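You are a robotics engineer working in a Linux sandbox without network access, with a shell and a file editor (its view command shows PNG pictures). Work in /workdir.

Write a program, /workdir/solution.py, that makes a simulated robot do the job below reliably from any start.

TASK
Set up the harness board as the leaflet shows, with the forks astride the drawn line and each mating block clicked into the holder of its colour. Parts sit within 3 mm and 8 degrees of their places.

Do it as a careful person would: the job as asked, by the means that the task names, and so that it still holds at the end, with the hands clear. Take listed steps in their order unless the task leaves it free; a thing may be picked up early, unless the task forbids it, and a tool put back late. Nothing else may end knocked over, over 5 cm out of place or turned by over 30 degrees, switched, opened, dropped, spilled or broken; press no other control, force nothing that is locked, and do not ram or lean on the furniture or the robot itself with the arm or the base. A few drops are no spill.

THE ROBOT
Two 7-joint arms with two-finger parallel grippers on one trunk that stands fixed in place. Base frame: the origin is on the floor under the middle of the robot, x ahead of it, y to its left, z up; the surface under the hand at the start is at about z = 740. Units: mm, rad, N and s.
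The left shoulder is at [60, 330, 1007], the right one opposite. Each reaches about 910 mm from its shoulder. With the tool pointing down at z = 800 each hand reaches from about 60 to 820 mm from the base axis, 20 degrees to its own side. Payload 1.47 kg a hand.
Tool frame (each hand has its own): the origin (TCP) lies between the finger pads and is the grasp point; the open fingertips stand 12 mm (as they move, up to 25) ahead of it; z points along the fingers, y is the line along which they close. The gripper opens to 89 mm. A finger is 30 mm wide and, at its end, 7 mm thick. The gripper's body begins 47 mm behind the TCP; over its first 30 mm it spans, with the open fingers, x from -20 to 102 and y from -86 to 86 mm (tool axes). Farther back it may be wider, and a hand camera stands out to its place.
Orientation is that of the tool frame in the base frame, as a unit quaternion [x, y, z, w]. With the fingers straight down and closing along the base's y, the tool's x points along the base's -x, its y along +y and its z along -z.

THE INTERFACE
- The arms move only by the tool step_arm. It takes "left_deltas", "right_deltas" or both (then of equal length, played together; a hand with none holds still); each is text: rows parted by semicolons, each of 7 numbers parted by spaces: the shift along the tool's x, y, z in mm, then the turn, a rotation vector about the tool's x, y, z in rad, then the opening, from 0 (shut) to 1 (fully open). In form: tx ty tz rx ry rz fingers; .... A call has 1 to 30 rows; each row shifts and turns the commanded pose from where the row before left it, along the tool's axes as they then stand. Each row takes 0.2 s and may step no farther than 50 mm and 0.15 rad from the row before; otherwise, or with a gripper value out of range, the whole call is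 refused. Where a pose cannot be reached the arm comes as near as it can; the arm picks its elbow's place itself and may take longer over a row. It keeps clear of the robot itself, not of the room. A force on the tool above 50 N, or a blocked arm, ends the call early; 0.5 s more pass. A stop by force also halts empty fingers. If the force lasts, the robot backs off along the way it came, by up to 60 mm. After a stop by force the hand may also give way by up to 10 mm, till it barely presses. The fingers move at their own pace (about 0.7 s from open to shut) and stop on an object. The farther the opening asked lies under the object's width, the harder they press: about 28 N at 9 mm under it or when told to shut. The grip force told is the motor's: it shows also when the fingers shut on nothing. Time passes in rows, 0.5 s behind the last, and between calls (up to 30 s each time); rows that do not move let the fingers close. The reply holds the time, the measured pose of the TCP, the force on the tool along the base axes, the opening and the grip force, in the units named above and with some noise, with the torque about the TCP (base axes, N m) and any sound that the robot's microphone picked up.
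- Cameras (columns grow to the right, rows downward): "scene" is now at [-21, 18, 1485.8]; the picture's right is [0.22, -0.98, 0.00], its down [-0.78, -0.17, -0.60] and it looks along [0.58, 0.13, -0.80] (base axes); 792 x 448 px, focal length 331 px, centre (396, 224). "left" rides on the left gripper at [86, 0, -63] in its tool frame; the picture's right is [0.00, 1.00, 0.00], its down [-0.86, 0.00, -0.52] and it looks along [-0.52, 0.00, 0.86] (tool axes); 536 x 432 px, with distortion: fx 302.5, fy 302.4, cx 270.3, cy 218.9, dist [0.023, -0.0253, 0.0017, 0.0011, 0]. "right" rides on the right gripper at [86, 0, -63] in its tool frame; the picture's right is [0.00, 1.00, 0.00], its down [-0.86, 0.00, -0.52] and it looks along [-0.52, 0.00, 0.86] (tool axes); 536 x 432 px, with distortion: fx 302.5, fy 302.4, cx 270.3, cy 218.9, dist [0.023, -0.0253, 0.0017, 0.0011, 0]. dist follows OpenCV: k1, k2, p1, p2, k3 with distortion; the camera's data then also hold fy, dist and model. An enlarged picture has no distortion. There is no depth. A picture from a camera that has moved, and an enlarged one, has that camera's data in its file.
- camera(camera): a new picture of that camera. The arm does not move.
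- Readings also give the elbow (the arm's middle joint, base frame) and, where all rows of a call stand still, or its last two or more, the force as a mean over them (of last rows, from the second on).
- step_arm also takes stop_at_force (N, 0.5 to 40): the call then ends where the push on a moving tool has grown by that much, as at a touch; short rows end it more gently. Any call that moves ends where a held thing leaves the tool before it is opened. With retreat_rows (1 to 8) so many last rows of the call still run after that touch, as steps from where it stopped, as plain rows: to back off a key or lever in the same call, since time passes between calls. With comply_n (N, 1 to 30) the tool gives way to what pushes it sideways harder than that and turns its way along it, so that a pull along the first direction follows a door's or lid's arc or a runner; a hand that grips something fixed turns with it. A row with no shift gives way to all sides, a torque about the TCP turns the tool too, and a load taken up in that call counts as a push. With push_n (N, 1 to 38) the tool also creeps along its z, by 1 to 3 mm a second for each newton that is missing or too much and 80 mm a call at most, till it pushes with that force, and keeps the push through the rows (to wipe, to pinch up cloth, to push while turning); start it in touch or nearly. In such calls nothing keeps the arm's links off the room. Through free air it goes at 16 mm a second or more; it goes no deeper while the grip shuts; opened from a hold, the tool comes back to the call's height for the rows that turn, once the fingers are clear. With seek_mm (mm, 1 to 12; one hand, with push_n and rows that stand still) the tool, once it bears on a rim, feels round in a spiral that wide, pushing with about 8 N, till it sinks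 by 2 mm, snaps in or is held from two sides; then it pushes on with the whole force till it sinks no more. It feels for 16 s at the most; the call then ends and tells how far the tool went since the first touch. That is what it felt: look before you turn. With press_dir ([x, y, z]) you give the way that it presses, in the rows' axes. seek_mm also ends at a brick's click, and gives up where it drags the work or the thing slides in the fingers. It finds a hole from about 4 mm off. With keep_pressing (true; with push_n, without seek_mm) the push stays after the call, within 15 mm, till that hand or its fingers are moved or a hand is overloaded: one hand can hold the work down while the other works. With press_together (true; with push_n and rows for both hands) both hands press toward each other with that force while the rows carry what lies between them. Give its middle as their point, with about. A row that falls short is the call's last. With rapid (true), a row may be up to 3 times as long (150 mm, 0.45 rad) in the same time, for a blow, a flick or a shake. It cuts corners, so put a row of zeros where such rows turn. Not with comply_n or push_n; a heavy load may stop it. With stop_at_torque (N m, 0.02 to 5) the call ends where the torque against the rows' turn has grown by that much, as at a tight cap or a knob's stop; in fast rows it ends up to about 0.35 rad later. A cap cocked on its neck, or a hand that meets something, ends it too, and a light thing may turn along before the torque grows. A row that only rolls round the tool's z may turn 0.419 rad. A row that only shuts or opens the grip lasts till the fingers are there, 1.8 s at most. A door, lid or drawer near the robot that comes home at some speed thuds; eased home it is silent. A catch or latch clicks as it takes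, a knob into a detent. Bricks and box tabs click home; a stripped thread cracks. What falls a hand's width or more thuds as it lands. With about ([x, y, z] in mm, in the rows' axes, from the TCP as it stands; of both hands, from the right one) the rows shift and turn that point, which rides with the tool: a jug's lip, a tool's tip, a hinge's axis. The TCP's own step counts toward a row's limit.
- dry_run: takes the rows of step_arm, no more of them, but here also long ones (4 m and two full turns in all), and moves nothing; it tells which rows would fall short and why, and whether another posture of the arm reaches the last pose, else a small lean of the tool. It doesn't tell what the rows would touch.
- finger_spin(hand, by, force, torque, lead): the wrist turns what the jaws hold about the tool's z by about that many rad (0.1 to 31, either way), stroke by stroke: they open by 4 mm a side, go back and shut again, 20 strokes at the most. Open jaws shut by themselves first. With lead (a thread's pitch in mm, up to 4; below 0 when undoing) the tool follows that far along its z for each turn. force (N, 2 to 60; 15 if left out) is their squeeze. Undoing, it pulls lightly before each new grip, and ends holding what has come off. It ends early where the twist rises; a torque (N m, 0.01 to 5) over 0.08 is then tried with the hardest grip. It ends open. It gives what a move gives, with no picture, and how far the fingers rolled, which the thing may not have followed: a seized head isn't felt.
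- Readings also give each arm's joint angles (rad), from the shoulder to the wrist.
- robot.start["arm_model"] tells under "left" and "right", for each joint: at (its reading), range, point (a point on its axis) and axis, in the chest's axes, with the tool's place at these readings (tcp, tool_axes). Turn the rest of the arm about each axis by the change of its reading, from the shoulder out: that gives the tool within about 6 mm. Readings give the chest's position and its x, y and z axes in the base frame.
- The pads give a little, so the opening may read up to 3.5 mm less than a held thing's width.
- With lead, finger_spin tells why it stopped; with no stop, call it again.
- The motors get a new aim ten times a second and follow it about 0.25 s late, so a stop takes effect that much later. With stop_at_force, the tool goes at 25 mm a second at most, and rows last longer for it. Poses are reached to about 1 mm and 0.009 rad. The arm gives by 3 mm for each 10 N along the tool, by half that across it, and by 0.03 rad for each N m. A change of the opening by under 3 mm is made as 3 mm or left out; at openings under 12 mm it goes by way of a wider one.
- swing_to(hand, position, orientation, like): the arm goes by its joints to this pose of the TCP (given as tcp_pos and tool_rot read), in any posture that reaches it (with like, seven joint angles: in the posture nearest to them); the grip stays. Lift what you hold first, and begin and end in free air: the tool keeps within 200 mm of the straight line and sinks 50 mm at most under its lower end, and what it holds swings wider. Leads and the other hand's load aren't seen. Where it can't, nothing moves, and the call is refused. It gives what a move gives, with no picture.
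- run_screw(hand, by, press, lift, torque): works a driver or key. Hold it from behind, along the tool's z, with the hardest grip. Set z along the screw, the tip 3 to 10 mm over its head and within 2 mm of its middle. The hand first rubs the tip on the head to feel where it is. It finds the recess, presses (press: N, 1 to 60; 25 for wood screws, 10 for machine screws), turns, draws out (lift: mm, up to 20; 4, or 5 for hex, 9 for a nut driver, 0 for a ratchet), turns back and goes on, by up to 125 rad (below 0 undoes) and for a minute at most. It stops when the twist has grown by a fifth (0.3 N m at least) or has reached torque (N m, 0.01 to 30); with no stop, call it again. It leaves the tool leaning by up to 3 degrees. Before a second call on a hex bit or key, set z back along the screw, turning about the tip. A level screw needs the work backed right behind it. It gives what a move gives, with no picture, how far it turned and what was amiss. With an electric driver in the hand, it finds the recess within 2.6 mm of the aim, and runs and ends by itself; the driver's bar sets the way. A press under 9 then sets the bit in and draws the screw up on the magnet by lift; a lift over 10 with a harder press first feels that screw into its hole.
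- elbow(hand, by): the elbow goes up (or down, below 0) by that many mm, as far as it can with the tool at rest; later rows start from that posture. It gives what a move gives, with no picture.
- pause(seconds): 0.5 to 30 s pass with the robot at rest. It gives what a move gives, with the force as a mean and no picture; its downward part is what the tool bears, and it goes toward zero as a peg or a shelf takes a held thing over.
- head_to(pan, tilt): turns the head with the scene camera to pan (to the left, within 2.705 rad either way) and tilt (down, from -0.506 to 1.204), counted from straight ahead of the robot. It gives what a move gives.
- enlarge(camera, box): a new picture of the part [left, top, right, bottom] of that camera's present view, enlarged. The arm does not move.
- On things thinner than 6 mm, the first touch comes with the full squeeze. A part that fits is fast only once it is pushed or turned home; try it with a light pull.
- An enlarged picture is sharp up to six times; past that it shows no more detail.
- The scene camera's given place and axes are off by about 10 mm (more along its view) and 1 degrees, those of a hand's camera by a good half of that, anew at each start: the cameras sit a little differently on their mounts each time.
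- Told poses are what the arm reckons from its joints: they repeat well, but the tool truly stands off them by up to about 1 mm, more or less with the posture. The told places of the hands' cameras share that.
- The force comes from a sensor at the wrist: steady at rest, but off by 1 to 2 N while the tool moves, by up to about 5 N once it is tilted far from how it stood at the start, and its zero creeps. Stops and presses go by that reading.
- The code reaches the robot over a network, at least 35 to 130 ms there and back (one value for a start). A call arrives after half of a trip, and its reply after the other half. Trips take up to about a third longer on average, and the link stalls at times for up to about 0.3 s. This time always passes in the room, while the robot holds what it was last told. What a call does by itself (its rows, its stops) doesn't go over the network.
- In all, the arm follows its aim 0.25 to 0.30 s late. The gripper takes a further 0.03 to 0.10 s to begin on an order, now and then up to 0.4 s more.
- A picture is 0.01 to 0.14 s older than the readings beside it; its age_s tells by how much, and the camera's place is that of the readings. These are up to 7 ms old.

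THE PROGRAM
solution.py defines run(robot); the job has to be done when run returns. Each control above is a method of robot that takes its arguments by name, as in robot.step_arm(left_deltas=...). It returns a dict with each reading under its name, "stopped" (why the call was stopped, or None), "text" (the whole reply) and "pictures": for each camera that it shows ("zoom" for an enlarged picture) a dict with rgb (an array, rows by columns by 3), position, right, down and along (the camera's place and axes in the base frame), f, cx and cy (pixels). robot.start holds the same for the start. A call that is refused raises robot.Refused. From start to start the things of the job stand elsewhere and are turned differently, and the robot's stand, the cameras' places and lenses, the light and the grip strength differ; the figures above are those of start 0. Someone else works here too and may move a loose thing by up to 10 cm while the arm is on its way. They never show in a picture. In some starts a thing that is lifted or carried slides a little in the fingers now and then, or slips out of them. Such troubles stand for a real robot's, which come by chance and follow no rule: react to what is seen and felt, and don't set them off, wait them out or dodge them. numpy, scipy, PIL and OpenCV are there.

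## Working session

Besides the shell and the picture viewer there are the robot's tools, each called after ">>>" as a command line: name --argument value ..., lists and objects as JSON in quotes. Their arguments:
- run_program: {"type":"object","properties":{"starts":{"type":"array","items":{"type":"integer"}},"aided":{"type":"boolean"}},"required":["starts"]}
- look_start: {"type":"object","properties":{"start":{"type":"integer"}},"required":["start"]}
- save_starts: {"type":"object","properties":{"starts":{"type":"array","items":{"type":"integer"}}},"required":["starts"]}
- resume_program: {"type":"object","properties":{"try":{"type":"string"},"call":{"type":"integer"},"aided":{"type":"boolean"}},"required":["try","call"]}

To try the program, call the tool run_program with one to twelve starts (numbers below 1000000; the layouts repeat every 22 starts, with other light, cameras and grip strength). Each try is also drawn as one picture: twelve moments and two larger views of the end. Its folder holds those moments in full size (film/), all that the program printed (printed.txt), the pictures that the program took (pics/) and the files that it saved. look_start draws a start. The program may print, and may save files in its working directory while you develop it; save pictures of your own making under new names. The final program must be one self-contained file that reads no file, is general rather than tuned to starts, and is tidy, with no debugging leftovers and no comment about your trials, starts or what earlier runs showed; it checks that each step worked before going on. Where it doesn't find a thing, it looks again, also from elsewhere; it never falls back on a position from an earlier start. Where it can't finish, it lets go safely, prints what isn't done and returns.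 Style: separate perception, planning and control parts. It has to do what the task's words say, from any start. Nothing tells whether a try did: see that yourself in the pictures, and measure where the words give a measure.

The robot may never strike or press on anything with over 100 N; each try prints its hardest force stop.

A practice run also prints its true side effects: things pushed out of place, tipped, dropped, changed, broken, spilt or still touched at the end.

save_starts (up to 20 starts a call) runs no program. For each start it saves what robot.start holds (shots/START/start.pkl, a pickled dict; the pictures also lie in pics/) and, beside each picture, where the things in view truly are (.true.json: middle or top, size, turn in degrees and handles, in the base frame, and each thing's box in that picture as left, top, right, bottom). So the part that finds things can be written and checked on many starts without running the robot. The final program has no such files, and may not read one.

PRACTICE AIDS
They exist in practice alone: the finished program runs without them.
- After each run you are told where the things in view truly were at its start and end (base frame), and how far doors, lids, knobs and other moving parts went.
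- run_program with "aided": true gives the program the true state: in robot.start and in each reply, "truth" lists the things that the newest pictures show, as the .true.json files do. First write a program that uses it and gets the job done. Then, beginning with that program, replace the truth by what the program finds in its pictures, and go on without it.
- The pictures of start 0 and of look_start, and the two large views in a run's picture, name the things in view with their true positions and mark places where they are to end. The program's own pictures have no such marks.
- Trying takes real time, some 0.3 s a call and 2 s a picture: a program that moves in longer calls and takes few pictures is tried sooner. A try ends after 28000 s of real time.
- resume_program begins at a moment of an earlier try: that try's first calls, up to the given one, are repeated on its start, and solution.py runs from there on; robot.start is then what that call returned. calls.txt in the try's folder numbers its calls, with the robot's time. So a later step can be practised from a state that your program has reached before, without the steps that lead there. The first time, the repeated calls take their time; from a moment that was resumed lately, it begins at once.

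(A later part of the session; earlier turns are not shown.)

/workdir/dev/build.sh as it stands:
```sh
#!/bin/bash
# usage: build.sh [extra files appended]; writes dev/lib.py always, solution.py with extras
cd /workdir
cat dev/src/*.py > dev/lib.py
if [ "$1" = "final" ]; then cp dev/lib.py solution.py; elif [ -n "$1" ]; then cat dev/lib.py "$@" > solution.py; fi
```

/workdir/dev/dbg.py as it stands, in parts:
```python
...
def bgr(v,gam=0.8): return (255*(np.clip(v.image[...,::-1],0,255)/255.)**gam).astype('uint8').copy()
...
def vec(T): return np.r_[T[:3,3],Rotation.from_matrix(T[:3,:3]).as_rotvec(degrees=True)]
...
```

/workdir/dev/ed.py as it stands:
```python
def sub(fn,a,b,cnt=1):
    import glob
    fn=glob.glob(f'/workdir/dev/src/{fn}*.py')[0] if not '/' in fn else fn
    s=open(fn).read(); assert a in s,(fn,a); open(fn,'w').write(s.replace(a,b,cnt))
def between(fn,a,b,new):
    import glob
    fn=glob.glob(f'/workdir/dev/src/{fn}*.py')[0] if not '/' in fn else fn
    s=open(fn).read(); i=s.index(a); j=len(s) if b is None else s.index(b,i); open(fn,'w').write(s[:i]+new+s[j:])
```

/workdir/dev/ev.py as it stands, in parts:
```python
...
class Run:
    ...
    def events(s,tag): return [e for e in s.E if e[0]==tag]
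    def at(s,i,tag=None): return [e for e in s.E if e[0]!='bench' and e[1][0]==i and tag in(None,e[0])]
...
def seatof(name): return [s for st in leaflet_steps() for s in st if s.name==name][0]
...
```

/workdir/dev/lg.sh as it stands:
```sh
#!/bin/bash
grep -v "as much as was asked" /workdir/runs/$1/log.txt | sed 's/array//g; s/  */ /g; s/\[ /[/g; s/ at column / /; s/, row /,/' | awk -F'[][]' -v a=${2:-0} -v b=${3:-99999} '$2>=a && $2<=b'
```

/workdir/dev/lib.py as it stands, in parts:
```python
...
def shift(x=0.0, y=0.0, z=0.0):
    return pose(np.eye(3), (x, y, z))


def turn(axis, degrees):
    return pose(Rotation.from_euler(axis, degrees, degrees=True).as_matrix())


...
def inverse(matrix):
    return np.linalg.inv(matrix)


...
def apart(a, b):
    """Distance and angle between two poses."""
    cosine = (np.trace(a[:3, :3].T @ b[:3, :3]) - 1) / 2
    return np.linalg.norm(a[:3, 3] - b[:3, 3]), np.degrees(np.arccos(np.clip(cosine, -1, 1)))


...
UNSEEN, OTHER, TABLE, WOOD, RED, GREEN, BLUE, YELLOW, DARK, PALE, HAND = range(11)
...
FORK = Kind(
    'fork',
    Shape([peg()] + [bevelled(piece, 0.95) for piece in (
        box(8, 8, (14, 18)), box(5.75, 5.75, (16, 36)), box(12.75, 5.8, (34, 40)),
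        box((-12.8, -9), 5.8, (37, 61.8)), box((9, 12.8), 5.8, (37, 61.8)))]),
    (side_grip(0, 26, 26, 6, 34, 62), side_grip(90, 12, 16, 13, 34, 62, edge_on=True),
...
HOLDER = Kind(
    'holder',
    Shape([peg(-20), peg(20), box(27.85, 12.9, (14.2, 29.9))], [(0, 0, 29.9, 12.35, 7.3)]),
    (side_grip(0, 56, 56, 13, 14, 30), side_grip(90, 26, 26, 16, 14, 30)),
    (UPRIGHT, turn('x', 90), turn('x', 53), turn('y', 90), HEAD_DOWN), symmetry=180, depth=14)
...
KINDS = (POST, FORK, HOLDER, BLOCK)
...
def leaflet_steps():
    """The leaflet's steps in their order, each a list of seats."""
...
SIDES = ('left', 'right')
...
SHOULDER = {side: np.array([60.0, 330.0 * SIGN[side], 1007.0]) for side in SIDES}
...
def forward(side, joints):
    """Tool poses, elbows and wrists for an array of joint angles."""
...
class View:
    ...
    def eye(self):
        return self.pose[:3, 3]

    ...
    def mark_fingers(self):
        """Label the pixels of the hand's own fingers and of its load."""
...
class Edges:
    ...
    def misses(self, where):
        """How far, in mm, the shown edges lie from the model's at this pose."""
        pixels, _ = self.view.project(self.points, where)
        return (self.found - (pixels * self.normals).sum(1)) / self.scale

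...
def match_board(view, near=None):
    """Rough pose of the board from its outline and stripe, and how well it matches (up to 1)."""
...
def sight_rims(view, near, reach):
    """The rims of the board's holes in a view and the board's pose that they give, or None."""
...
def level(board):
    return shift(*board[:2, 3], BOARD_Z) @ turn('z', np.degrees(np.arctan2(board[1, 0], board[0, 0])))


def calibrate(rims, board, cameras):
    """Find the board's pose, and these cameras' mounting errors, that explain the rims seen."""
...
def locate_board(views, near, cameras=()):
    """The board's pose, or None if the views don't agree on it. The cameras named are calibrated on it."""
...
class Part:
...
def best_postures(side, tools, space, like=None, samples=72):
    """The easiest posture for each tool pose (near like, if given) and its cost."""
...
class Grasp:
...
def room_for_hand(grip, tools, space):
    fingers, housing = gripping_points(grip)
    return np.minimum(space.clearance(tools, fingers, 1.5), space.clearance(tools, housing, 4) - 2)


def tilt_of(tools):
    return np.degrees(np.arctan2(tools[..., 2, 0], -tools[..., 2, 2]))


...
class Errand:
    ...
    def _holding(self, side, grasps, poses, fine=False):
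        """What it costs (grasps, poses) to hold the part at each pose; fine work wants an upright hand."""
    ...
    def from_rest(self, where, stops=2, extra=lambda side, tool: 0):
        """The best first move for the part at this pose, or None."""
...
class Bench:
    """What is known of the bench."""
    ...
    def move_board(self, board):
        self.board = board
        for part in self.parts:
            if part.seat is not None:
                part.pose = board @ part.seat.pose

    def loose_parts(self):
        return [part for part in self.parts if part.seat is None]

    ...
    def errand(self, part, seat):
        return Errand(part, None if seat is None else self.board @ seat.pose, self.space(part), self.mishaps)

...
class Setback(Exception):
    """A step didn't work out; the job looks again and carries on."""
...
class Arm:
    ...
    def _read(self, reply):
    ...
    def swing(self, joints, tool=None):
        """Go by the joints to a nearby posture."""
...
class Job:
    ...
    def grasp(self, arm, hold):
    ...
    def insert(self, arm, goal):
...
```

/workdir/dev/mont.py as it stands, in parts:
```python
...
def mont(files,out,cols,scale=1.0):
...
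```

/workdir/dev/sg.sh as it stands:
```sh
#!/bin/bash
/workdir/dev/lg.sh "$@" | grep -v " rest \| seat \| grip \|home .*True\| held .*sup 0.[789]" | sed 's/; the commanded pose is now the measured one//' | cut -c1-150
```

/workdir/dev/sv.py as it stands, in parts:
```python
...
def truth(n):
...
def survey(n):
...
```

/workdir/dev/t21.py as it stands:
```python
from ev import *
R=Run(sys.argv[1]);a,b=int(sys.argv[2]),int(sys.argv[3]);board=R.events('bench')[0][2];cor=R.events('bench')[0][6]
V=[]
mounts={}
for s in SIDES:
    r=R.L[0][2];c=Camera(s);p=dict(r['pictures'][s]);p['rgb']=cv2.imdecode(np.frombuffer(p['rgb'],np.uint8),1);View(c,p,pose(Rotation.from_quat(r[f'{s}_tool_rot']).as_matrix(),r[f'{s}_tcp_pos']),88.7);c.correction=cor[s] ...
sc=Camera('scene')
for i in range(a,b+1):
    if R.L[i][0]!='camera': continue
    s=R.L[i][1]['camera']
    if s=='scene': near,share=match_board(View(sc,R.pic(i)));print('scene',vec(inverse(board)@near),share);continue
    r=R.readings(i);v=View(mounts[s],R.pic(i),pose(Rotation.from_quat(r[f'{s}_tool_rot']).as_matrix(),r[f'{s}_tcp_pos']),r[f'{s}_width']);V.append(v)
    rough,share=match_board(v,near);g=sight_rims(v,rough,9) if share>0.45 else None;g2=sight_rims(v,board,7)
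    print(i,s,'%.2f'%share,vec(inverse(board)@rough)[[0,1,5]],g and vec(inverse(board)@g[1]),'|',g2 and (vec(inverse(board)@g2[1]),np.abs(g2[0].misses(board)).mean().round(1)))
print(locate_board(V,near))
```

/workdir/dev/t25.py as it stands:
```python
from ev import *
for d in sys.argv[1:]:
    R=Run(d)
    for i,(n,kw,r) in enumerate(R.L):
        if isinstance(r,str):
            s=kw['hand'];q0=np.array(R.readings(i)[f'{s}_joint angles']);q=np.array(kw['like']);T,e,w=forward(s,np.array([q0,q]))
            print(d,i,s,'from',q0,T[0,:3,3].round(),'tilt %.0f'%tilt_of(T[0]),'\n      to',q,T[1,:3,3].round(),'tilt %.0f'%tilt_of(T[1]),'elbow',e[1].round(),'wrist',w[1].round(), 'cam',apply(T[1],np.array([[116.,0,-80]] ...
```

```bash
cd /workdir; export OMP_NUM_THREADS=1 OPENBLAS_NUM_THREADS=1; python dev/t25.py 020_start5 020_start6 020_start8 020_start17 2>&1 | cut -c1-200 | head -30; cat dev/t13.py; cat dev/dbg.py
```

```text
020_start5 216 left from [ 1.01  0.62  0.08  1.61 -0.25  1.3   0.55] [340. -99. 814.] tilt -15 
      to [ 1.37  0.97 -0.09  1.15 -0.68  1.87  2.42] [ 356. -108.  857.] tilt 64 elbow [ 120.   65. 1129.] wrist [ 214. -254. 1016.] cam [ 345. -127.  996.]
020_start5 568 right from [ 1.14  0.34 -0.04  2.04 -0.69  0.96  0.36] [375.  59. 839.] tilt -9 
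      to [ 1.37  0.37  0.01  2.03 -0.76  1.38  2.5 ] [291.  38. 859.] tilt 51 elbow [  90. -178. 1261.] wrist [ 144.  106. 1061.] cam [ 298.   32. 1000.]
020_start6 136 left from [-0.06  0.98  0.05  0.92  0.26  0.89  2.44] [841. 318. 893.] tilt -25 
      to [ 0.16  0.71 -0.01  1.38 -0.01  0.66 -0.07] [782. 219. 893.] tilt 22 elbow [ 287.  293. 1195.] wrist [ 619.  242. 1092.] cam [ 856.  197. 1011.]
020_start8 224 left from [ 0.42  0.98  0.02  0.83 -0.17  1.15 -2.45] [747.  48. 890.] tilt -13 
      to [ 0.51  0.98  0.06  0.84 -0.03  1.17 -0.14] [693. -48. 887.] tilt 9 elbow [ 297.  195. 1127.] wrist [ 598.   15. 1119.] cam [ 772. -113.  985.]
from t10 import *
def simulate(n):
    cor,board=pickle.load(open(f'/workdir/dev/cal/{n}.pkl','rb'));h,racks=pickle.load(open(f'/workdir/dev/cal/h{n}.pkl','rb'))
    b=Bench(board,loadparts(n),h,racks,[]);out=[];t=time.time();hops=0
    for step in leaflet_steps():
        for it in range(16):
            seats=[s for s in step if not any(p.seat is s for p in b.parts) and any(p.kind is s.kind and p.colour==s.colour for p in b.loose_parts())]
            if not seats: break
            r=plan_next(b,seats)
            if r is None: out.append('FAIL'+str([(p.kind.name,p.middle.round().tolist()) for p in b.loose_parts() if p.kind is step[0].kind]));break
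            part,seat,m=r;hops+=1
            t0,t1=tilt_of(part.pose@m.grasp.tool),tilt_of(m.goal@m.grasp.tool)
            if not m.final or m.cost>5 or abs(t1)>15: out.append(f"{part.kind.name[0]}{m.side[0].upper()}{t0:.0f}{'>' if m.final else '~' if seat else '!'}{t1:.0f}({m.cost:.0f})")
            part.pose=m.goal
            if m.final: part.seat=seat
    return f'{n} {time.time()-t:.0f}s {hops}: '+' '.join(out)
if __name__=='__main__':
    from multiprocessing import Pool
    ns=[int(a) for a in sys.argv[1:]] or range(22,44)
    with Pool(2) as P:
        for r in P.imap(simulate,ns): print(r,flush=True)
import sys,pickle,json,time,glob
sys.path.insert(0,'/workdir/dev')
from lib import *
from mont import mont
np.set_printoptions(precision=2,suppress=True,linewidth=170)
PAL=np.array([[0,0,0],[128,0,128],[60,110,70],[60,120,190],[0,0,255],[0,255,0],[255,60,0],[0,255,255],[60,60,60],[230,230,230],[255,255,0]],np.uint8)
def bgr(v,gam=0.8): return (255*(np.clip(v.image[...,::-1],0,255)/255.)**gam).astype('uint8').copy()
def lab(v): return PAL[v.labels]
def draw(v,shape,T,fit=None,im=None,col=(255,255,255),k=1):
    if im is None: im=cv2.resize(bgr(v),None,fx=k,fy=k,interpolation=cv2.INTER_CUBIC)
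    eye=apply(inverse(T),v.eye[None])[0];s=eye-shape.points
    fa,fb=(shape.face_a*s).sum(1)>0,(shape.face_b*s).sum(1)>0
    c=(fa!=fb)|(fa&fb&(shape.sharp|shape.rim));P=shape.points[c]
    px,d=v.project(P,T);ok=(shape.first_hit(eye,P+0.2*shape.outward[c])>1-1/d)|shape.rim[c]
    for u in px[ok]:
        u=np.rint((u+.5)*k-.5).astype(int)
        if 0<=u[0]<im.shape[1] and 0<=u[1]<im.shape[0]: cv2.circle(im,tuple(int(a) for a in u),1,col,-1)
    if fit is not None:
        for e in fit.edges:
            if e.view is v:
                px,_=v.project(e.points,T);m=e.misses(T)*e.scale
                for u,n,mm,o in zip(px,e.normals,m,e.outline):
                    w=np.rint((u+n*mm+.5)*k-.5).astype(int);cv2.circle(im,tuple(int(a) for a in w),1,(255,0,255) if o else (255,200,0),-1)
    return im
def vec(T): return np.r_[T[:3,3],Rotation.from_matrix(T[:3,:3]).as_rotvec(degrees=True)]
def yaw_of(T): return np.degrees(np.arctan2(T[1,0],T[0,0]))
def load_rec(d):
    L=pickle.load(open(d+'/rec.pkl','rb'))
    for n,kw,r in L:
        if isinstance(r,dict) and r.get('pictures'):
            for p in r['pictures'].values(): p['rgb']=cv2.imdecode(np.frombuffer(p['rgb'],np.uint8),1)
    return L
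```

```bash
cd /workdir; dev/sg.sh 020_start17 0 700 | head -90
```

```text
[58] SURVEY [686.6 89.7 760. -0. -0. -90.1] 14 parts, 14 loose
[58] PLAN post [552.3 215. 770.8] post 2,0 left w 20 tilt -13>-13 final cost 1.8
[76] PUSH post w 20 tilt -13 short 0.4 False
[79] PLAN post [845. 341.8 770.7] post 0,0 left w 20 tilt -26>-26 final cost 2.8
[98] PUSH post w 20 tilt -26 short -0.2 False
[101] PLAN post [829.4 111. 770.7] post 4,2 left w 20 tilt -26>-26 final cost 2.8
[118] PUSH post w 20 tilt -28 short 0.8 False
[121] PLAN fork [746.5 442.3 770.9] None left w 12 tilt 39>-37 [405. 150. 744.1] cost 1.1
[132] held fork (([746.1, 445.3, 860.6]), ([0.6, 0.7, -2.3, 0. , 0. , 0. ])) sup 1.00 
[139] feel 3 left 2.8
[141] PLAN post [713.9 401.7 749.9] post 2,2 left w 20 tilt -0>0 [405. 404.2 749.9] cost 7.9
[160] feel 3 left 4.5
[162] PLAN post [405. 435. 749.9] post 2,2 left w 20 tilt 64>-26 final cost 3.5
[181] PUSH post w 20 tilt -26 short -0.0 False
[184] PLAN fork [471.4 225.8 770.9] fork 5,1 left w 26 tilt 26>26 final cost 2.4
[203] PUSH fork w 26 tilt 26 short 1.7 False
[206] PLAN fork [540.8 397.1 770.9] fork 2,1 left w 26 tilt 0>0 final cost 1.2
[225] PUSH fork w 26 tilt -0 short 1.5 False
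[228] PLAN fork [464.6 331.5 770.9] fork 3,2 left w 26 tilt 0>0 final cost 0.8
[247] PUSH fork w 26 tilt 1 short 2.1 False
[250] PLAN fork [405. 120. 751.6] fork 4,3 left w 12 tilt 63>-13 final cost 6.7
[271] PUSH fork w 12 tilt -13 short -0.1 False
[274] PLAN fork [866.1 431.2 770.9] fork 1,2 left w 12 tilt 39>39 final cost 8.3
[286] held fork (([862.6, 433.2, 863. ]), ([3.5, 0. , -0.2, -0. , -0. , -0. ])) sup 1.00 
[290] held fork (([401.2, 118.5, 863.8]), ([-3.5, 0. , 0.7, 0. , 0. , -0. ])) sup 1.00 
[293] feel 3 left 4.2
[295] PLAN fork [405. 120. 770.9] fork 1,2 left w 26 tilt 0>0 final cost 0.8
[305] reply stopped in row 6 (left hand): the held thing left the tool; the commanded pose is now the []
[305] SETBACK the left hand was stopped as it rose
[362] SURVEY [686.6 89.8 760. -0. -0. -90. ] 15 parts, 7 loose
[362] PLAN fork [385.5 155.8 747.4] fork 1,2 left w 26 tilt 54>-39 final cost 6.6
[385] PUSH fork w 26 tilt -37 short 1.1 False
[388] PLAN holder [515.7 28.4 754.9] blue holder 6,0.5 right w 56 tilt -26>-26 final cost 3.6
[403] held holder (([513.7, 28.5, 846.2]), ([0.4, -1.7, -0.2, -0.6, 0.1, -0.3])) sup 1.00 
[410] feel 3 left 5.0
[412] PLAN holder [420. -360. 755.] blue holder 6,0.5 right w 56 tilt -26>-26 final cost 3.5
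[430] PUSH holder w 56 tilt -31 short 0.6 False
[433] PLAN holder [500.5 140.9 754.8] green holder 4.5,4 left w 56 tilt -0>-0 final cost 0.9
[446] SETBACK the fingers missed a holder
[504] SURVEY [686.7 89.8 760. -0. -0. -90.1] 15 parts, 5 loose
[504] PLAN holder [449.4 72.8 755. ] green holder 4.5,4 left w 56 tilt 64>-26 [412.5 107.1 752.9] cost 9.3
[524] feel 3 left 4.7
[526] PLAN holder [420. 120. 752.9] green holder 4.5,4 left w 56 tilt 64>-26 final cost 3.6
[547] PUSH holder w 56 tilt -26 short 1.0 False
[550] PLAN holder [719.4 -232.9 754.9] red holder 0,2.5 right w 26 tilt 0>0 [420. 120. 740.] cost 4.3
[572] feel 3 left 4.7
[574] PLAN holder [420. 120. 755.] red holder 0,2.5 left w 56 tilt -0>-0 final cost 0.8
[596] PUSH holder w 56 tilt 1 short 0.9 False
[599] PLAN block [459.2 -125.8 748.9] blue block 6,0.5 left w 28 tilt -26>64 [420. 120. 740.] cost 6.9
[615] held block (([419.3, 120.4, 846.3]), ([0.1, -0.2, -1. , 0.5, 0.2, -0.1])) sup 1.00 
[618] feel 3 left 4.3
[620] PLAN block [420. 120. 755.] blue block 6,0.5 right w 18 tilt -13>-13 final cost 1.8
[643] reply None ['heard: snap']
[643] feel 30 left 16.1
[643] PUSH block w 18 tilt -13 short 0.5 True
[645] PLAN block [525.7 -87.1 748.8] green block 4.5,4 right w 28 tilt 64>-26 final cost 4.4
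[667] feel 30 left 19.0
[667] PUSH block w 28 tilt -26 short 2.0 True
[669] PLAN block [551.5 -283. 748.9] red block 0,2.5 right w 28 tilt 51>-39 [420. 0. 740.] cost 5.8
[688] feel 3 left 4.5
[690] PLAN block [420. -240. 748.9] red block 0,2.5 left w 28 tilt 64>-26 final cost 4.3
```

```bash
cd /workdir; export OMP_NUM_THREADS=1 OPENBLAS_NUM_THREADS=1; dev/lg.sh 020_start17 430 448; sed -n 434,448p runs/020_start17/calls.txt | cut -c1-220; python - <<'E'
import sys;sys.path.insert(0,'dev')
from ev import *
R=Run('020_start17')
for i in range(433,449):
    n,kw,r=R.L[i]
    if isinstance(r,dict):
        t=[(x.get('name'),x.get('middle') or x.get('top'),x.get('turn')) for x in r.get('truth',[]) if 'holder' in str(x.get('name')) and 'green' in str(x)]
        print(i,n,r.get('left_tcp_pos'),r.get('left_width'),r.get('left_wrist_force'),r.get('stopped'),r.get('heard'),t)
E
```

```text
[430] PUSH holder w 56 tilt -31 short 0.6 False
[433] home holder (([745.9, -30.8, 760.1]), ([0.2, -0.2, 0.1, -0.2, -0.2, -0.2])) sup 0.94 True
[433] PLAN holder [500.5 140.9 754.8] green holder 4.5,4 left w 56 tilt -0>-0 final cost 0.9
[441] rest holder (([500.8, 141.3, 754.3]), ([0.4, 0.5, -0.5, 0. , -0.6, 0.4])) sup 1.00 
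[446] SETBACK the fingers missed a holder
434 723.4 s swing_to
435 725.6 s swing_to
436 727.9 s swing_to
437 728.9 s step_arm
438 730.6 s swing_to
439 732.2 s swing_to
440 732.3 s camera
441 732.4 s enlarge
442 733.8 s step_arm
443 734.6 s step_arm
444 738.0 s step_arm
445 739.0 s step_arm
446 740.0 s step_arm
447 741.0 s step_arm
448 743.4 s step_arm
433 enlarge None None None None None [('green holder', None, None)]
434 swing_to [230.7, 519.4, 1080.4] 32.9 [-0.7, -0.4, -0.3] None None [('green holder', None, None)]
435 swing_to [230.2, 519.9, 1080.3] 32.9 [-0.6, -0.5, 0.0] None None [('green holder', None, None)]
436 swing_to [230.3, 519.9, 1080.3] 32.9 [-0.6, -0.6, -0.2] None None [('green holder', None, None)]
437 step_arm [230.3, 519.9, 1080.3] 70.1 [-0.7, -0.6, -0.3] None None [('green holder', None, None)]
438 swing_to [440.8, 412.9, 993.8] 70.1 [-0.5, -0.7, -0.2] None None [('green holder', None, None)]
439 swing_to [500.2, 136.4, 850.5] 70.1 [-0.7, -0.4, -0.2] None None [('green holder', None, None)]
440 camera None None None None None [('green holder', None, None)]
441 enlarge None None None None None [('green holder', None, None)]
442 step_arm [500.0, 136.4, 851.0] 70.1 [-0.6, -0.5, -0.1] None None [('green holder', None, None)]
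443 step_arm [500.9, 137.5, 851.1] 70.1 [-0.6, -0.7, 0.0] None None [('green holder', None, None)]
444 step_arm [499.6, 137.6, 785.4] 70.1 [-0.6, -0.4, 0.0] None None [('green holder', None, None)]
445 step_arm [500.8, 137.6, 779.6] 70.1 [-0.8, -0.6, -0.2] None None [('green holder', None, None)]
446 step_arm [500.8, 137.6, 779.6] 44.0 [-0.8, -0.4, -0.3] None None [('green holder', None, None)]
447 step_arm [500.8, 137.6, 779.6] 62.9 [-0.7, -0.5, -0.1] None None [('green holder', None, None)]
448 step_arm [501.0, 137.5, 852.0] 62.9 [-0.7, -0.5, -0.1] None None [('green holder', None, None)]
```

```bash
cd /workdir; export OMP_NUM_THREADS=1 OPENBLAS_NUM_THREADS=1; python - <<'E'
import sys;sys.path.insert(0,'dev')
from ev import *
R=Run('020_start17')
last=None
for i in range(0,len(R.L)):
    n,kw,r=R.L[i]
    if isinstance(r,dict):
        t=[x for x in r.get('truth',[]) if x.get('name')=='green holder']
        if t and 425<i<510:
            s={k:v for k,v in t[0].items() if k not in('box','name')}
            if str(s)[:120]!=last: print(i,n,str(s)[:200]);last=str(s)[:120]
for i in range(442,448): print(R.L[i][1], R.L[i][2]['text'][-200:].replace('\n',' | ') if i==446 else '')
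E
python dev/ev.py 2 1.0 020_start17 440 441; cat /tmp/sv.out
```

```text
426 camera {'centre': [501.0, 141.0, 755.0], 'size': [56.0, 26.0, 30.0], 'yaw': 174.0, 'tilt': 0, 'foot_top_z': [740.0, 770.0]}
444 step_arm {'centre': [449.0, 73.0, 755.0], 'size': [56.0, 26.0, 30.0], 'yaw': -172.0, 'tilt': 180, 'foot_top_z': [740.0, 770.0]}
{'left_deltas': '0.00000 0.00000 0.00000 0.00000 0.00000 0.00000 0.78652'} 
{'left_deltas': '1.00847 0.07809 -0.19404 -0.00865 0.00129 -0.00832 0.78652', 'stop_at_force': 6} 
{'left_deltas': '-0.01541 -0.10283 4.69218 0.00008 -0.00005 0.00001 0.78652;-0.01518 -0.10244 4.69218 0.00008 -0.00005 0.00001 0.78652;-0.01496 -0.10205 4.69219 0.00008 -0.00005 0.00001 0.78652;-0.01473 -0.10166 4.69220 0.00008 -0.00005 0.00001 0.78652;-0.01451 -0.10127 4.69221 0.00008 -0.00005 0.00001 0.78652;-0.01428 -0.10088 4.69222 0.00008 -0.00005 0.00001 0.78652;-0.01406 -0.10049 4.69223 0.00008 -0.00005 0.00001 0.78652;-0.01384 -0.10010 4.69224 0.00008 -0.00005 0.00001 0.78652;-0.01361 -0.09971 4.69225 0.00008 -0.00005 0.00001 0.78652;-0.01339 -0.09932 4.69226 0.00008 -0.00005 0.00001 0.78652;-0.01316 -0.09893 4.69227 0.00008 -0.00005 0.00001 0.78652;-0.01294 -0.09854 4.69228 0.00008 -0.00005 0.00001 0.78652;-0.01272 -0.09815 4.69228 0.00008 -0.00005 0.00001 0.78652;-0.01249 -0.09776 4.69229 0.00008 -0.00005 0.00001 0.78652', 'stop_at_force': 6} 
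{'left_deltas': '-0.07426 0.26923 3.00452 0.00058 -0.00034 0.00007 0.78652;-0.07323 0.27098 3.00438 0.00058 -0.00034 0.00007 0.78652', 'stop_at_force': 6} 
{'left_deltas': '0.00000 0.00000 0.00000 0.00000 0.00000 0.00000 0.49438'} 1255.0] | left joints allow a turn about the tool's z of: [5.585, -1.92] | chest position: [0.1, 0.0, 1007.1] | chest axes: [[1.0, 0.0, 0.0], [0.0, 1.0, 0.0], [0.0, 0.0, 1.0]] | head pan, tilt: [-0.002, 0.92]
{'left_deltas': '0.00000 0.00000 0.00000 0.00000 0.00000 0.00000 0.70787'} 
22 1.7 [-0.03 -0.58  0.07] [-2.2 -7.9 -6.3 -0.4  0.2  0.2] [-4.1  3.6  1.6  0.5  0.1  0.7] 4 - - 3 3 5 4 5 3 - - 5 4 3 3 4
23 1.6 [0.58 0.11 0.32] [-0.2  4.1  6.7  0.1  0.1 -0.1] [-0.8 -0.6  0.2 -0.2  0.5 -0. ] 5 - - 5 4 4 4 4 4 - 3 5 4 4 4 4
24 1.7 [-0.94 -0.43  0.33] [ 2.1  2.9 -5.5 -0.3  0.4  0.2] [-1.   2.5  4.5  0.1 -0.  -0.4] 5 - 6 2 7 3 6 5 5 - - 9 2 7 4 5
25 1.7 [-0.41  0.08  0.09] [ 7.3 -1.9  2.4 -0.4 -0.3 -0.4] [ 0.9 -0.9 -1.3 -0.   0.7 -0.5] 4 - - 5 7 3 5 5 4 - 3 7 4 3 6 4
26 1.6 [ 0.62  0.18 -0.27] [ 1.6 -0.1  9.6  0.1 -0.4 -0.6] [ 0.5 -4.1 -0.1 -0.4  0.1 -0.4] 6 - - 4 5 3 3 6 4 - - 5 4 3 3 4
27 1.5 [-0.26  0.28 -0.32] [-3.9 -1.   3.1  0.1  0.5 -0.7] [-4.4 -3.7 -2.7  0.2  0.8 -0.2] 6 - 7 4 13 5 8 7 5 - - 14 8 4 6 7
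28 1.8 [-0.16 -0.19 -0.05] [-6.3  7.1 -0.5  0.5 -0.2 -0.3] [ -2.1   4.6 -10.2  -0.3  -0.1   0.1] 4 7 6 6 4 3 9 5 5 - - 9 12 5 6 6
29 2.0 [-0.59  0.29  0.32] [ 0.2  2.8  1.8  0.1  0.  -0.3] [-2.7  2.1  7.   0.5  0.5 -0.2] 6 - - 13 8 5 8 5 11 - - 9 7 4 10 9
30 2.0 [-0.03  0.33  0.02] [-4.   3.9  0.1  0.1 -0.1 -0.1] [-4.8  5.4 -8.1  1.  -0.7  0.2] 4 - - 3 3 4 6 5 4 - 3 2 3 3 4 5
31 1.6 [-0.02  0.08  0.4 ] [ 2.2 -5.1  2.7  0.1  0.2 -0.2] [ 2.6  4.3  2.8 -0.4  0.2  0. ] 5 - - 4 4 3 4 4 4 - - 2 3 2 3 4
Traceback (most recent call last):
  File "/workdir/dev/sv.py", line 44, in <module>
    c,v,b=calibrated(n,True)
          ~~~~~~~~~~^^^^^^^^
  File "/workdir/dev/sv.py", line 39, in calibrated
    S=[sight_rims(v,board,3) for v in V];tb=truth(n)[1]
       ~~~~~~~~~~^^^^^^^^^^^
  File "/workdir/dev/lib.py", line 752, in sight_rims
    fit = fit_shape(BOARD, WOOD, [view], near, doubt, reach=reach, noise=0.3)
  File "/workdir/dev/lib.py", line 675, in fit_shape
    frame = shift(*apply(start, shape.middle[None])[0])
                   ~~~~~^^^^^^^^^^^^^^^^^^^^^^^^^^^
  File "/workdir/dev/lib.py", line 50, in apply
    return points @ np.swapaxes(matrix[..., :3, :3], -1, -2) + matrix[..., None, :3, 3]
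                                ~~~~~~^^^^^^^^^^^^^
TypeError: 'NoneType' object is not subscriptable
```

View /workdir/dev/a.png

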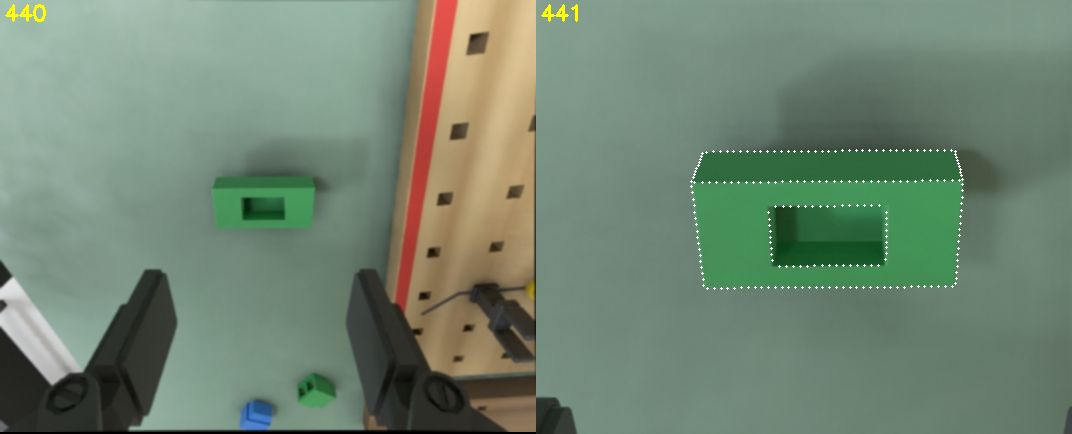

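```bash
cd /workdir; cat dev/sv.py
```

```text
from dbg import *
def truth(n):
    th=json.load(open(f'/workdir/shots/{n%22}/pics/000_scene.true.json'))['things']
    out=[]
    for t in th:
        nm=t['name']
        if 'board' in nm or 'rack' in nm: continue
        kind=POST if 'post' in nm else FORK if 'fork' in nm else HOLDER if 'holder' in nm else BLOCK
        col=YELLOW if kind is POST else DARK if kind is FORK else COLOURS[nm.split()[0]]
        out.append((kind,col,np.array(t['centre']),t['yaw'],t['tilt']))
    return out,th[0]
def toolof(r,s): return pose(Rotation.from_quat(r[f'{s}_tool_rot']).as_matrix(),r[f'{s}_tcp_pos'])
def survey(n):
    L=load_rec(sorted(glob.glob(f'/workdir/runs/01[345]_start{n}'))[-1])
    cams={s:Camera(s) for s in ('scene','left','right')}; last=L[0][2]
    for s in SIDES: View(cams[s],last['pictures'][s],toolof(last,s),last[f'{s}_width'])
    views={s:[] for s in cams}
    for name,kw,r in L[1:]:
        if isinstance(r,str): continue
        if 'left_tool_rot' in r: last=r
        if name in('camera','enlarge'):
            s=kw['camera'];p=list(r['pictures'].values())[0]
            views[s].append(View(cams[s],p) if s=='scene' else View(cams[s],p,toolof(last,s),last[f'{s}_width']))
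    return cams,views
def calibrated(n,verbose=False):
    import os
    cams,views=survey(n)
    fn=f'/workdir/dev/cal/{n}.pkl'
    V=views['left']+views['right']
    if os.path.exists(fn) and not verbose:
        cor,board=pickle.load(open(fn,'rb'))
        for s in SIDES: cams[s].correction=cor[s]
        for v in V: v.mark_fingers()
    else:
        rough,_=match_board(views['scene'][0]);t=time.time()
        board=locate_board(V,rough,[cams[s] for s in SIDES]);t=time.time()-t
        pickle.dump(({s:cams[s].correction for s in SIDES},board),open(fn,'wb'))
        if verbose:
            S=[sight_rims(v,board,3) for v in V];tb=truth(n)[1]
            print(n,round(t,1),np.r_[board[:2,3]-tb['centre'][:2],(yaw_of(board)-tb['yaw']+180)%360-180],*[vec(cams[s].correction).round(1) for s in SIDES],' '.join('-' if x is None else '%.0f'%(10*x[0].misses(board).std()) for x in S))
    return cams,views,board
if __name__=='__main__':
    for n in range(22,44):
        c,v,b=calibrated(n,True)
```

```bash
cd /workdir/dev; export OMP_NUM_THREADS=1 OPENBLAS_NUM_THREADS=1; cat > t27.py <<'E'
from sv import *
n=int(sys.argv[1])
cams,views=survey(n);V=views['left']+views['right']
near,sh=match_board(views['scene'][0]);tb=truth(n)[1];T=shift(*tb['centre'][:2],760)@turn('z',tb['yaw'])
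print('scene',vec(inverse(T)@near),sh)
for i,v in enumerate(V):
    rough,share=match_board(v,near);g=sight_rims(v,rough,9) if share>0.45 else None;g2=sight_rims(v,T,7)
    print(i,v.camera.name,'%.2f'%share,vec(inverse(T)@rough)[[0,1,5]],g and vec(inverse(T)@g[1]),'|',g2 and (vec(inverse(T)@g2[1]),np.abs(g2[0].misses(T)).mean().round(1)))
b=locate_board(V,near,[cams[s] for s in SIDES]);print(b)
for s in SIDES: print(vec(cams[s].correction))
mont([bgr(v) for v in V],'/workdir/dev/a.png',5,0.5)
E
python t27.py 32
```

```text
scene [-18.  10.   0.   0.   0.  -0.] 0.84565294
0 left 0.68 [-27.  -5.   1.] [-15.83   0.12 -11.38  -0.41   0.49   0.12] | None
1 left 0.22 [-21.  -8.  -0.] None | None
2 left 0.23 [ -6. -14.  -0.] None | None
3 left 0.77 [-6. -8. -0.] [ -9.77 -10.29  -8.54  -0.41   0.07   0.13] | None
4 left 0.90 [-18.   4.  -0.] [-13.28   6.29  -8.75  -0.19   0.53   0.13] | None
5 left 0.85 [-9. 16. -0.] [-1.14 13.22 -8.24  0.41  0.39  0.13] | None
6 left 0.91 [12. 10. -0.] [ 9.23  8.9  -7.73  0.63  0.02  0.07] | None
7 left 0.93 [-18.  16.   1.] [-2.12 14.75 -9.97  0.29  0.47  0.17] | None
8 right 0.56 [ 0. -5. -1.] None | None
9 right 0.07 [ -9. -11.  -0.] None | None
10 right 0.03 [ 57. -20.   4.] None | None
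11 right 0.76 [  0. -11.  -0.] [-16.21 -14.59  13.98   0.63   0.13   0.14] | (array([-16.2 , -14.59,  13.99,   0.63,   0.13,   0.13]), np.float64(8.8))
12 right 0.86 [ -9. -20.   1.] [ -1.56 -21.56  13.43   0.29   0.41   0.21] | None
13 right 0.81 [ 3. -5. -0.] [20.47  1.97 13.38 -0.32  0.13  0.17] | None
14 right 0.85 [21.  1. -0.] [ 5.3   9.83 22.39 -0.35 -0.34 -0.13] | (array([ 5.3 ,  9.83, 22.4 , -0.31, -0.33, -0.12]), np.float64(8.5))
15 right 0.84 [18. -5. -0.] None | (array([15.33, -4.72, 17.5 , -0.19,  0.5 ,  0.32]), np.float64(3.7))
None
[-10.94   2.8   -7.44  -0.32  -0.45  -0.17]
[0. 0. 0. 0. 0. 0.]
```

View /workdir/dev/a.png

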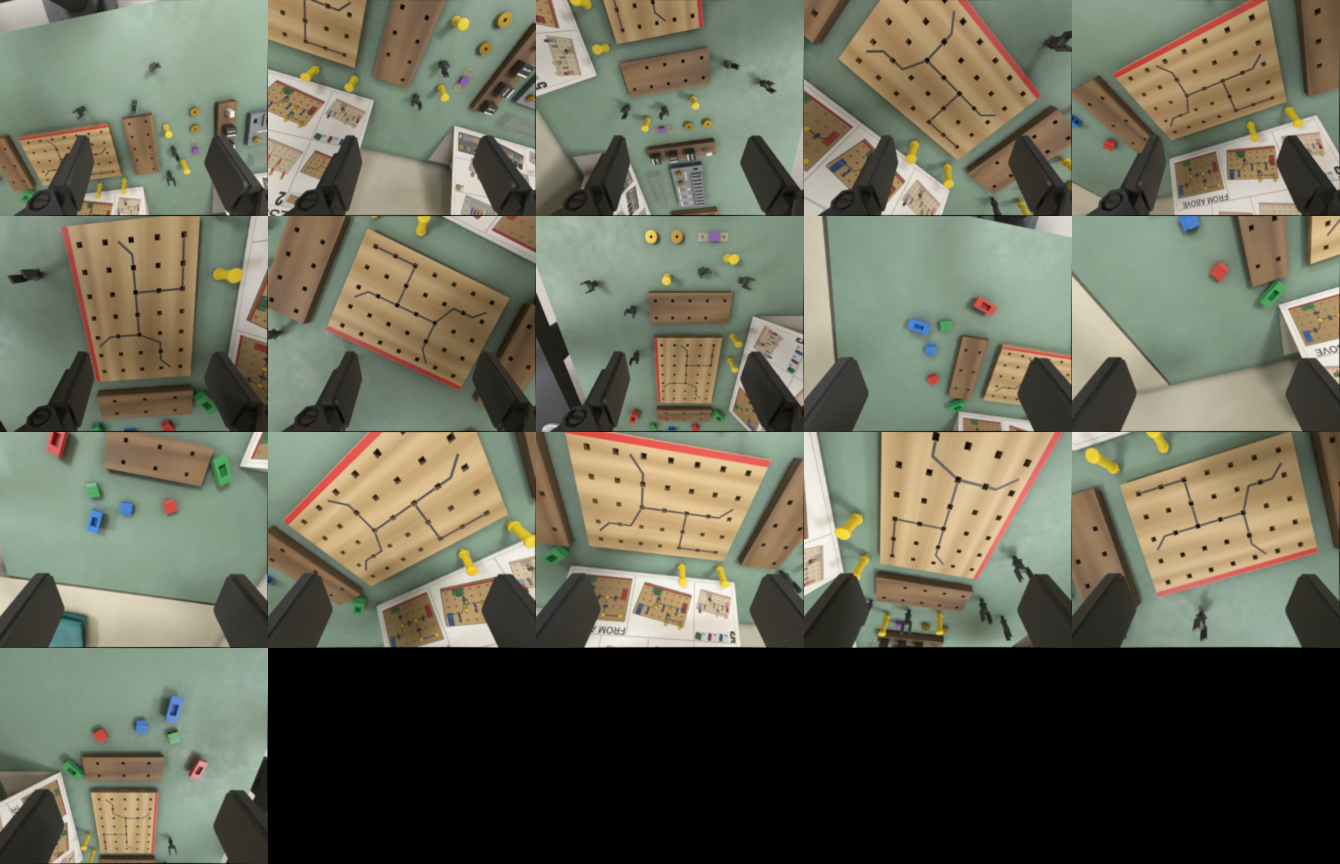

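```bash
cd /workdir/dev; export OMP_NUM_THREADS=1 OPENBLAS_NUM_THREADS=1; python - <<'E'
from ed import *
between('22','def locate_board',None,'''def consensus(rims, board, cameras):
    """Calibrate on the views that agree with each other; None if too few of them do."""
    rims = list(rims)
    while len(rims) >= 2 and all(sum(each.view.camera is camera for each in rims) >= 2 for camera in cameras):
        agreed = calibrate(rims, board, cameras)
        misses = [np.abs(each.misses(agreed)).mean() for each in rims]
        if max(misses) < 2:
            return agreed
        del rims[np.argmax(misses)]
    return None


def locate_board(views, near, cameras=()):
    """The board's pose, or None if the views don't agree on it. The cameras named are calibrated on it."""
    for camera in cameras:
        camera.correction = np.eye(4)
    matches = [(view, *match_board(view, near)) for view in views]
    sightings = [(share, *sighting) for view, rough, share in matches
                 if share > 0.45 and (sighting := sight_rims(view, rough, 9))]
    scatter = 55 if cameras else 22
    groups = [[other for other in sightings if apart(other[2], where)[0] < scatter] for _, _, where in sightings]
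    group = max(groups, key=lambda group: sum(share ** 3 for share, _, _ in group), default=None)
    board = group and consensus([rims for _, rims, _ in group], level(group[0][2]), cameras)
    if board is None:
        return None
    sightings = filter(None, (sight_rims(view, board, 7) for view in views))
    board = consensus([rims for rims, where in sightings if apart(where, board)[0] < 12], board, cameras)
    for view in views:
        view.mark_fingers()
    return board
''')
between('60','    def swing(','    def route_to','''    def swing(self, joints, tool=None, halvings=3):
        """Go by the joints to a posture, in shorter hops if a long one is refused; tells whether it was stopped."""
        tool = forward(self.side, joints)[0][0] if tool is None else tool
        try:
            reply = self.robot.swing_to(hand=self.side, position=tool[:3, 3].tolist(), like=joints.tolist(),
                                        orientation=Rotation.from_matrix(tool[:3, :3]).as_quat().tolist())
        except self.robot.Refused as refusal:
            if not halvings:
                raise Setback(f'the {self.side} arm cannot get there ({refusal})') from None
            midway = (self.joints + joints) / 2
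            return self.swing(midway, None, halvings - 1) or self.swing(joints, tool, halvings - 1)
        return bool(self._read(reply)['stopped'])

''')
E
./build.sh; python sv.py; python t21.py 020_start5 569 632 | tail -5
```

```text
22 1.8 [-0.03 -0.58  0.07] [-2.2 -7.9 -6.3 -0.4  0.2  0.2] [-4.1  3.6  1.6  0.5  0.1  0.7] 4 - - 3 3 5 4 5 3 - - 5 4 3 3 4
23 1.7 [0.58 0.11 0.32] [-0.2  4.1  6.7  0.1  0.1 -0.1] [-0.8 -0.6  0.2 -0.2  0.5 -0. ] 5 - - 5 4 4 4 4 4 - 3 5 4 4 4 4
24 1.7 [-0.94 -0.43  0.33] [ 2.1  2.9 -5.5 -0.3  0.4  0.2] [-1.   2.5  4.5  0.1 -0.  -0.4] 5 - 6 2 7 3 6 5 5 - - 9 2 7 4 5
25 1.9 [-0.41  0.08  0.09] [ 7.3 -1.9  2.4 -0.4 -0.3 -0.4] [ 0.9 -0.9 -1.3 -0.   0.7 -0.5] 4 - - 5 7 3 5 5 4 - 3 7 4 3 6 4
26 1.9 [ 0.62  0.18 -0.27] [ 1.6 -0.1  9.6  0.1 -0.4 -0.6] [ 0.5 -4.1 -0.1 -0.4  0.1 -0.4] 6 - - 4 5 3 3 6 4 - - 5 4 3 3 4
27 1.9 [-0.26  0.28 -0.32] [-3.9 -1.   3.1  0.1  0.5 -0.7] [-4.4 -3.7 -2.7  0.2  0.8 -0.2] 6 - 7 4 13 5 8 7 5 - - 14 8 4 6 7
28 1.9 [-0.16 -0.19 -0.05] [-6.3  7.1 -0.5  0.5 -0.2 -0.3] [ -2.1   4.6 -10.2  -0.3  -0.1   0.1] 4 7 6 6 4 3 9 5 5 - - 9 12 5 6 6
29 1.6 [-0.59  0.29  0.32] [ 0.2  2.8  1.8  0.1  0.  -0.3] [-2.7  2.1  7.   0.5  0.5 -0.2] 6 - - 13 8 5 8 5 11 - - 9 7 4 10 9
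30 1.8 [-0.03  0.33  0.02] [-4.   3.9  0.1  0.1 -0.1 -0.1] [-4.8  5.4 -8.1  1.  -0.7  0.2] 4 - - 3 3 4 6 5 4 - 3 2 3 3 4 5
31 1.9 [-0.02  0.08  0.4 ] [ 2.2 -5.1  2.7  0.1  0.2 -0.2] [ 2.6  4.3  2.8 -0.4  0.2  0. ] 5 - - 4 4 3 4 4 4 - - 2 3 2 3 4
32 1.9 [-0.02  1.13  0.08] [-11.2   2.8  -7.5  -0.3  -0.4  -0.1] [-1.7 10.1 23.8  0.3 -0.4 -0.1] 4 3 - 2 3 3 3 4 10 - - 5 4 4 3 4
33 1.9 [-0.61 -0.37  0.09] [2.6 8.9 8.6 0.1 0.6 0.4] [ 0.8  3.   2.2 -0.2  0.3 -0.1] 5 - - 11 3 6 6 5 4 - - 5 4 6 6 4
34 1.5 [-0.33  0.22  0.06] [-7.5  3.2 -6.3 -0.5  0.2 -0.5] [ 2.1 -1.1 -8.2  0.4  0.4  0.3] 4 4 - 2 4 3 3 4 6 - - 2 3 3 3 4
35 1.8 [-1.    0.07 -0.21] [-2.4  4.3 -7.2 -0.  -0.1  0.3] [-0.3 -1.7  8.2  0.2 -0.7  0.5] 6 - - 5 7 6 4 6 5 - - 4 4 3 4 6
36 1.8 [ 0.29  0.07 -0.56] [ 1.4  1.1  0.  -0.3 -0.2 -0.2] [-8.3 -1.2  0.8 -0.3  0.4 -0.5] 4 - - 3 3 3 4 4 5 - - 5 5 4 5 4
37 1.6 [-0.72 -0.76  0.24] [ 3.   3.7 -2.8  0.5  0.3 -0.4] [ 1.7 -5.1 -5.5  0.2  0.5 -0.3] 4 - 5 4 7 6 2 5 4 - - 4 5 5 3 5
38 1.6 [ 0.51  0.07 -0.51] [-3.5 -8.3  6.7 -0.3  0.1  0.3] [ 5.2 -1.1  5.5 -0.4 -0.4  0.4] 4 7 10 5 5 6 4 5 5 - - 6 7 4 5 4
39 1.6 [-0.57  0.46  0.02] [-1.6 -5.   2.7 -0.   0.6 -0.2] [ 3.2  1.6 -2.6  0.3  0.7  0. ] 5 3 3 3 3 4 4 4 8 - - 3 4 4 5 5
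40 1.6 [-0.35  0.33 -0.19] [-2.7  0.9 -0.  -0.6 -0.1 -0. ] [ 2.3  1.1  0.3 -0.3 -0.1  0.3] 5 4 - 3 4 5 5 4 4 - - 7 5 3 3 4
41 1.7 [-0.44  0.43 -0.28] [-10.5   4.6  -4.1   0.1   0.   -0.2] [ -3.5  -1.5 -15.4  -0.   -0.2  -0.2] 6 - - 3 2 2 3 5 4 3 3 4 3 2 4 4
42 1.5 [-0.51  0.04  0.5 ] [-0.1  0.7 14.4 -0.2 -0.4 -0.4] [ 1.8 -1.4  7.5 -0.9 -0.4  0.1] 4 - - 6 7 2 4 5 3 - - 6 3 4 4 4
43 1.8 [ 0.09  0.93 -0.09] [-2.  -1.2  8.1  0.3 -0.2 -0.5] [ 1.7 -1.8 15.5  0.2 -0.8  0. ] 4 - 3 3 8 5 6 5 7 - - 7 3 5 9 5
630 right 0.09 [13.44  2.93  1.29] None | None
[[ -0.02   1.     0.   578.59]
 [ -1.    -0.02   0.   116.68]
 [  0.     0.     1.   760.  ]
 [  0.     0.     0.     1.  ]]
```

```bash
cd /workdir/dev; export OMP_NUM_THREADS=1 OPENBLAS_NUM_THREADS=1; cat > t28.py <<'E'
from ev import *
def bench_at(R,i):
    e=[e for e in R.events('bench') if e[1]<=i+1][-1]
    parts=[Part(KINDS[k],c,T,s and seatof(s)) for k,c,T,s in e[3]]
    return Bench(e[2],parts,e[4].astype(np.float32),e[5],[])
if __name__=='__main__':
    R=Run('020_start17');b=bench_at(R,403)
    f=[p for p in b.loose_parts() if p.kind is FORK][0];f.seat=[s for s in leaflet_steps()[1] if 'column 1' in s.name][0];b.move_board(b.board)
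    e=R.at(403,'held')[0];tool=e[1][5];where=e[3]
    part=[p for p in b.parts if p.kind is HOLDER and p.colour==BLUE][0];seat=[s for s in leaflet_steps()[2] if s.colour==BLUE][0]
    er=b.errand(part,seat);m=er.from_rest(part.pose);print(m.side,m.final,m.cost,vec(m.grasp.tool))
    g=Grasp(inverse(where)@tool,m.grasp.grip,m.grasp.cost);print(vec(g.tool))
    for gg in (m.grasp,g):
        goals=er.stages[0][0];T=goals@gg.tool
        print(er._holding('right',[gg],goals,True),tilt_of(T),best_postures('right',T,er.space,samples=48)[1],room_for_hand(gg.grip,T,er.space),best_postures('right',shift(z=92)@T,er.space,samples=48))
E
python t28.py
```

```text
right True 3.6096241185182367 [ -0.    14.88  43.69 113.01 113.01 -25.79]
[ -0.55  16.15  44.09 113.07 113.55 -25.1 ]
[[ inf 1.76]] [-25.71 -25.71] [ inf 1.12] [-2. 25.] (array([[0.  , 0.  , 0.  , 0.  , 0.  , 0.  , 0.  ],
       [0.15, 1.09, 0.32, 0.73, 0.16, 1.21, 1.81]]), array([ inf, 1.71]))
[[inf inf]] [-25.12 -25.12] [ inf 1.24] [-2. 25.] (array([[ 0.  ,  0.  ,  0.  ,  0.  ,  0.  ,  0.  ,  0.  ],
       [  nan,   nan,   nan,   nan,   nan,   nan, -2.93]]), array([inf, inf]))
```

```bash
cd /workdir/dev; export OMP_NUM_THREADS=1 OPENBLAS_NUM_THREADS=1; cat src/15_kin.py; python - <<'E'
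from lib import *
for q4 in (0.47,0.55,0.6,0.72,0.8):
    T,e,w=forward('left',np.array([0,0.5,0,q4,0,1,0.]));print(q4,np.linalg.norm(w[0]-SHOULDER['left']))
E
```

```text
SHOULDER = {side: np.array([60.0, 330.0 * SIGN[side], 1007.0]) for side in SIDES}
MIRROR = {'left': np.array([-1, 1, -1, 1, -1, 1, -1]), 'right': np.ones(7)}
JOINT_LOW = np.array([-3.054, -2.024, -3.054, -0.052, -3.054, -1.658, -3.054])
JOINT_HIGH = np.array([3.054, 2.059, 3.054, 3.159, 3.054, 3.106, 3.054])
UPPER_ARM = np.array([52.5, 0, 293.0])
FOREARM = np.array([-77.5, 0, 342.5])
WRIST_TO_TOOL = np.array([-76.0, 0, 246.8])


def forward(side, joints):
    """Tool poses, elbows and wrists for an array of joint angles."""
    q = np.atleast_2d(joints) * MIRROR[side]
    upper = Rotation.from_euler('ZYZ', q[:, :3])
    fore = upper * Rotation.from_euler('Y', q[:, 3:4])
    hand = fore * Rotation.from_euler('ZY', q[:, 4:6])
    elbow = SHOULDER[side] + upper.apply(UPPER_ARM)
    wrist = elbow + fore.apply(FOREARM)
    tools = np.tile(np.eye(4), (len(q), 1, 1))
    tools[:, :3, :3] = (hand * Rotation.from_euler('Z', q[:, 6:] + np.pi)).as_matrix()
    tools[:, :3, 3] = wrist + hand.apply(WRIST_TO_TOOL)
    return tools, elbow, wrist


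def solve_arm(side, tools, spins):
    """Joint angles (tools, postures, 7) for given angles of the last joint; NaN where none.

    Also returns the cosine of the elbow's swivel away from straight up.
    """
    def dot(a, b):
        return np.einsum('...c,...c->...', a, b)

    x, y, z, position = (tools[:, None, :3, column] for column in range(4))
    spins = np.tile(spins, 2)
    branch = np.repeat([1.0, -1.0], len(spins) // 2)
    cos, sin = np.cos(spins)[:, None], np.sin(spins)[:, None]
    hand_x, hand_y = sin * y - cos * x, -sin * x - cos * y
    wrist = position - SHOULDER[side] - WRIST_TO_TOOL[0] * hand_x - WRIST_TO_TOOL[2] * z
    upper, fore = np.linalg.norm(UPPER_ARM), np.linalg.norm(FOREARM)
    straight = np.arctan2(*UPPER_ARM[::2]) - np.arctan2(*FOREARM[::2])
    with np.errstate(invalid='ignore', divide='ignore'):
        q4 = straight + np.arccos((dot(wrist, wrist) - upper ** 2 - fore ** 2) / (2 * upper * fore))
        lead = np.arctan2(UPPER_ARM[0] + FOREARM[0] * np.cos(q4) + FOREARM[2] * np.sin(q4),
                          UPPER_ARM[2] - FOREARM[0] * np.sin(q4) + FOREARM[2] * np.cos(q4))
        line = unit(wrist)
        share = dot(line, hand_y)
        across = unit(hand_y - share[..., None] * line)
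        k = -share / np.tan(q4 - lead) / np.sqrt(1 - share ** 2)
        down = k[..., None] * across + (branch * np.sqrt(1 - k ** 2))[..., None] * np.cross(line, across)
    hinge = np.cross(line, down)
    upper_x = np.cos(lead)[..., None] * down + np.sin(lead)[..., None] * line
    upper_z = np.cos(lead)[..., None] * line - np.sin(lead)[..., None] * down
    fore_x = np.cos(q4)[..., None] * upper_x - np.sin(q4)[..., None] * upper_z
    fore_z = np.sin(q4)[..., None] * upper_x + np.cos(q4)[..., None] * upper_z
    flip = np.sign(-upper_x[..., 2])
    joints = np.stack([
        np.arctan2(flip * upper_z[..., 1], flip * upper_z[..., 0]),
        flip * np.arccos(np.clip(upper_z[..., 2], -1, 1)),
        np.arctan2(flip * hinge[..., 2], -flip * upper_x[..., 2]),
        q4,
        np.arctan2(-dot(fore_x, hand_y), dot(hinge, hand_y)),
        np.arctan2(-dot(fore_z, hand_x), dot(fore_z, z)),
        np.broadcast_to(spins, q4.shape)], -1)
    return joints * MIRROR[side], -down[..., 2] / np.sqrt(1 - line[..., 2] ** 2)
0.47 648.4285465843474
0.55 647.0094635119324
0.6 645.6003089395358
0.72 640.5858068125596
0.8 635.9697041049882
```

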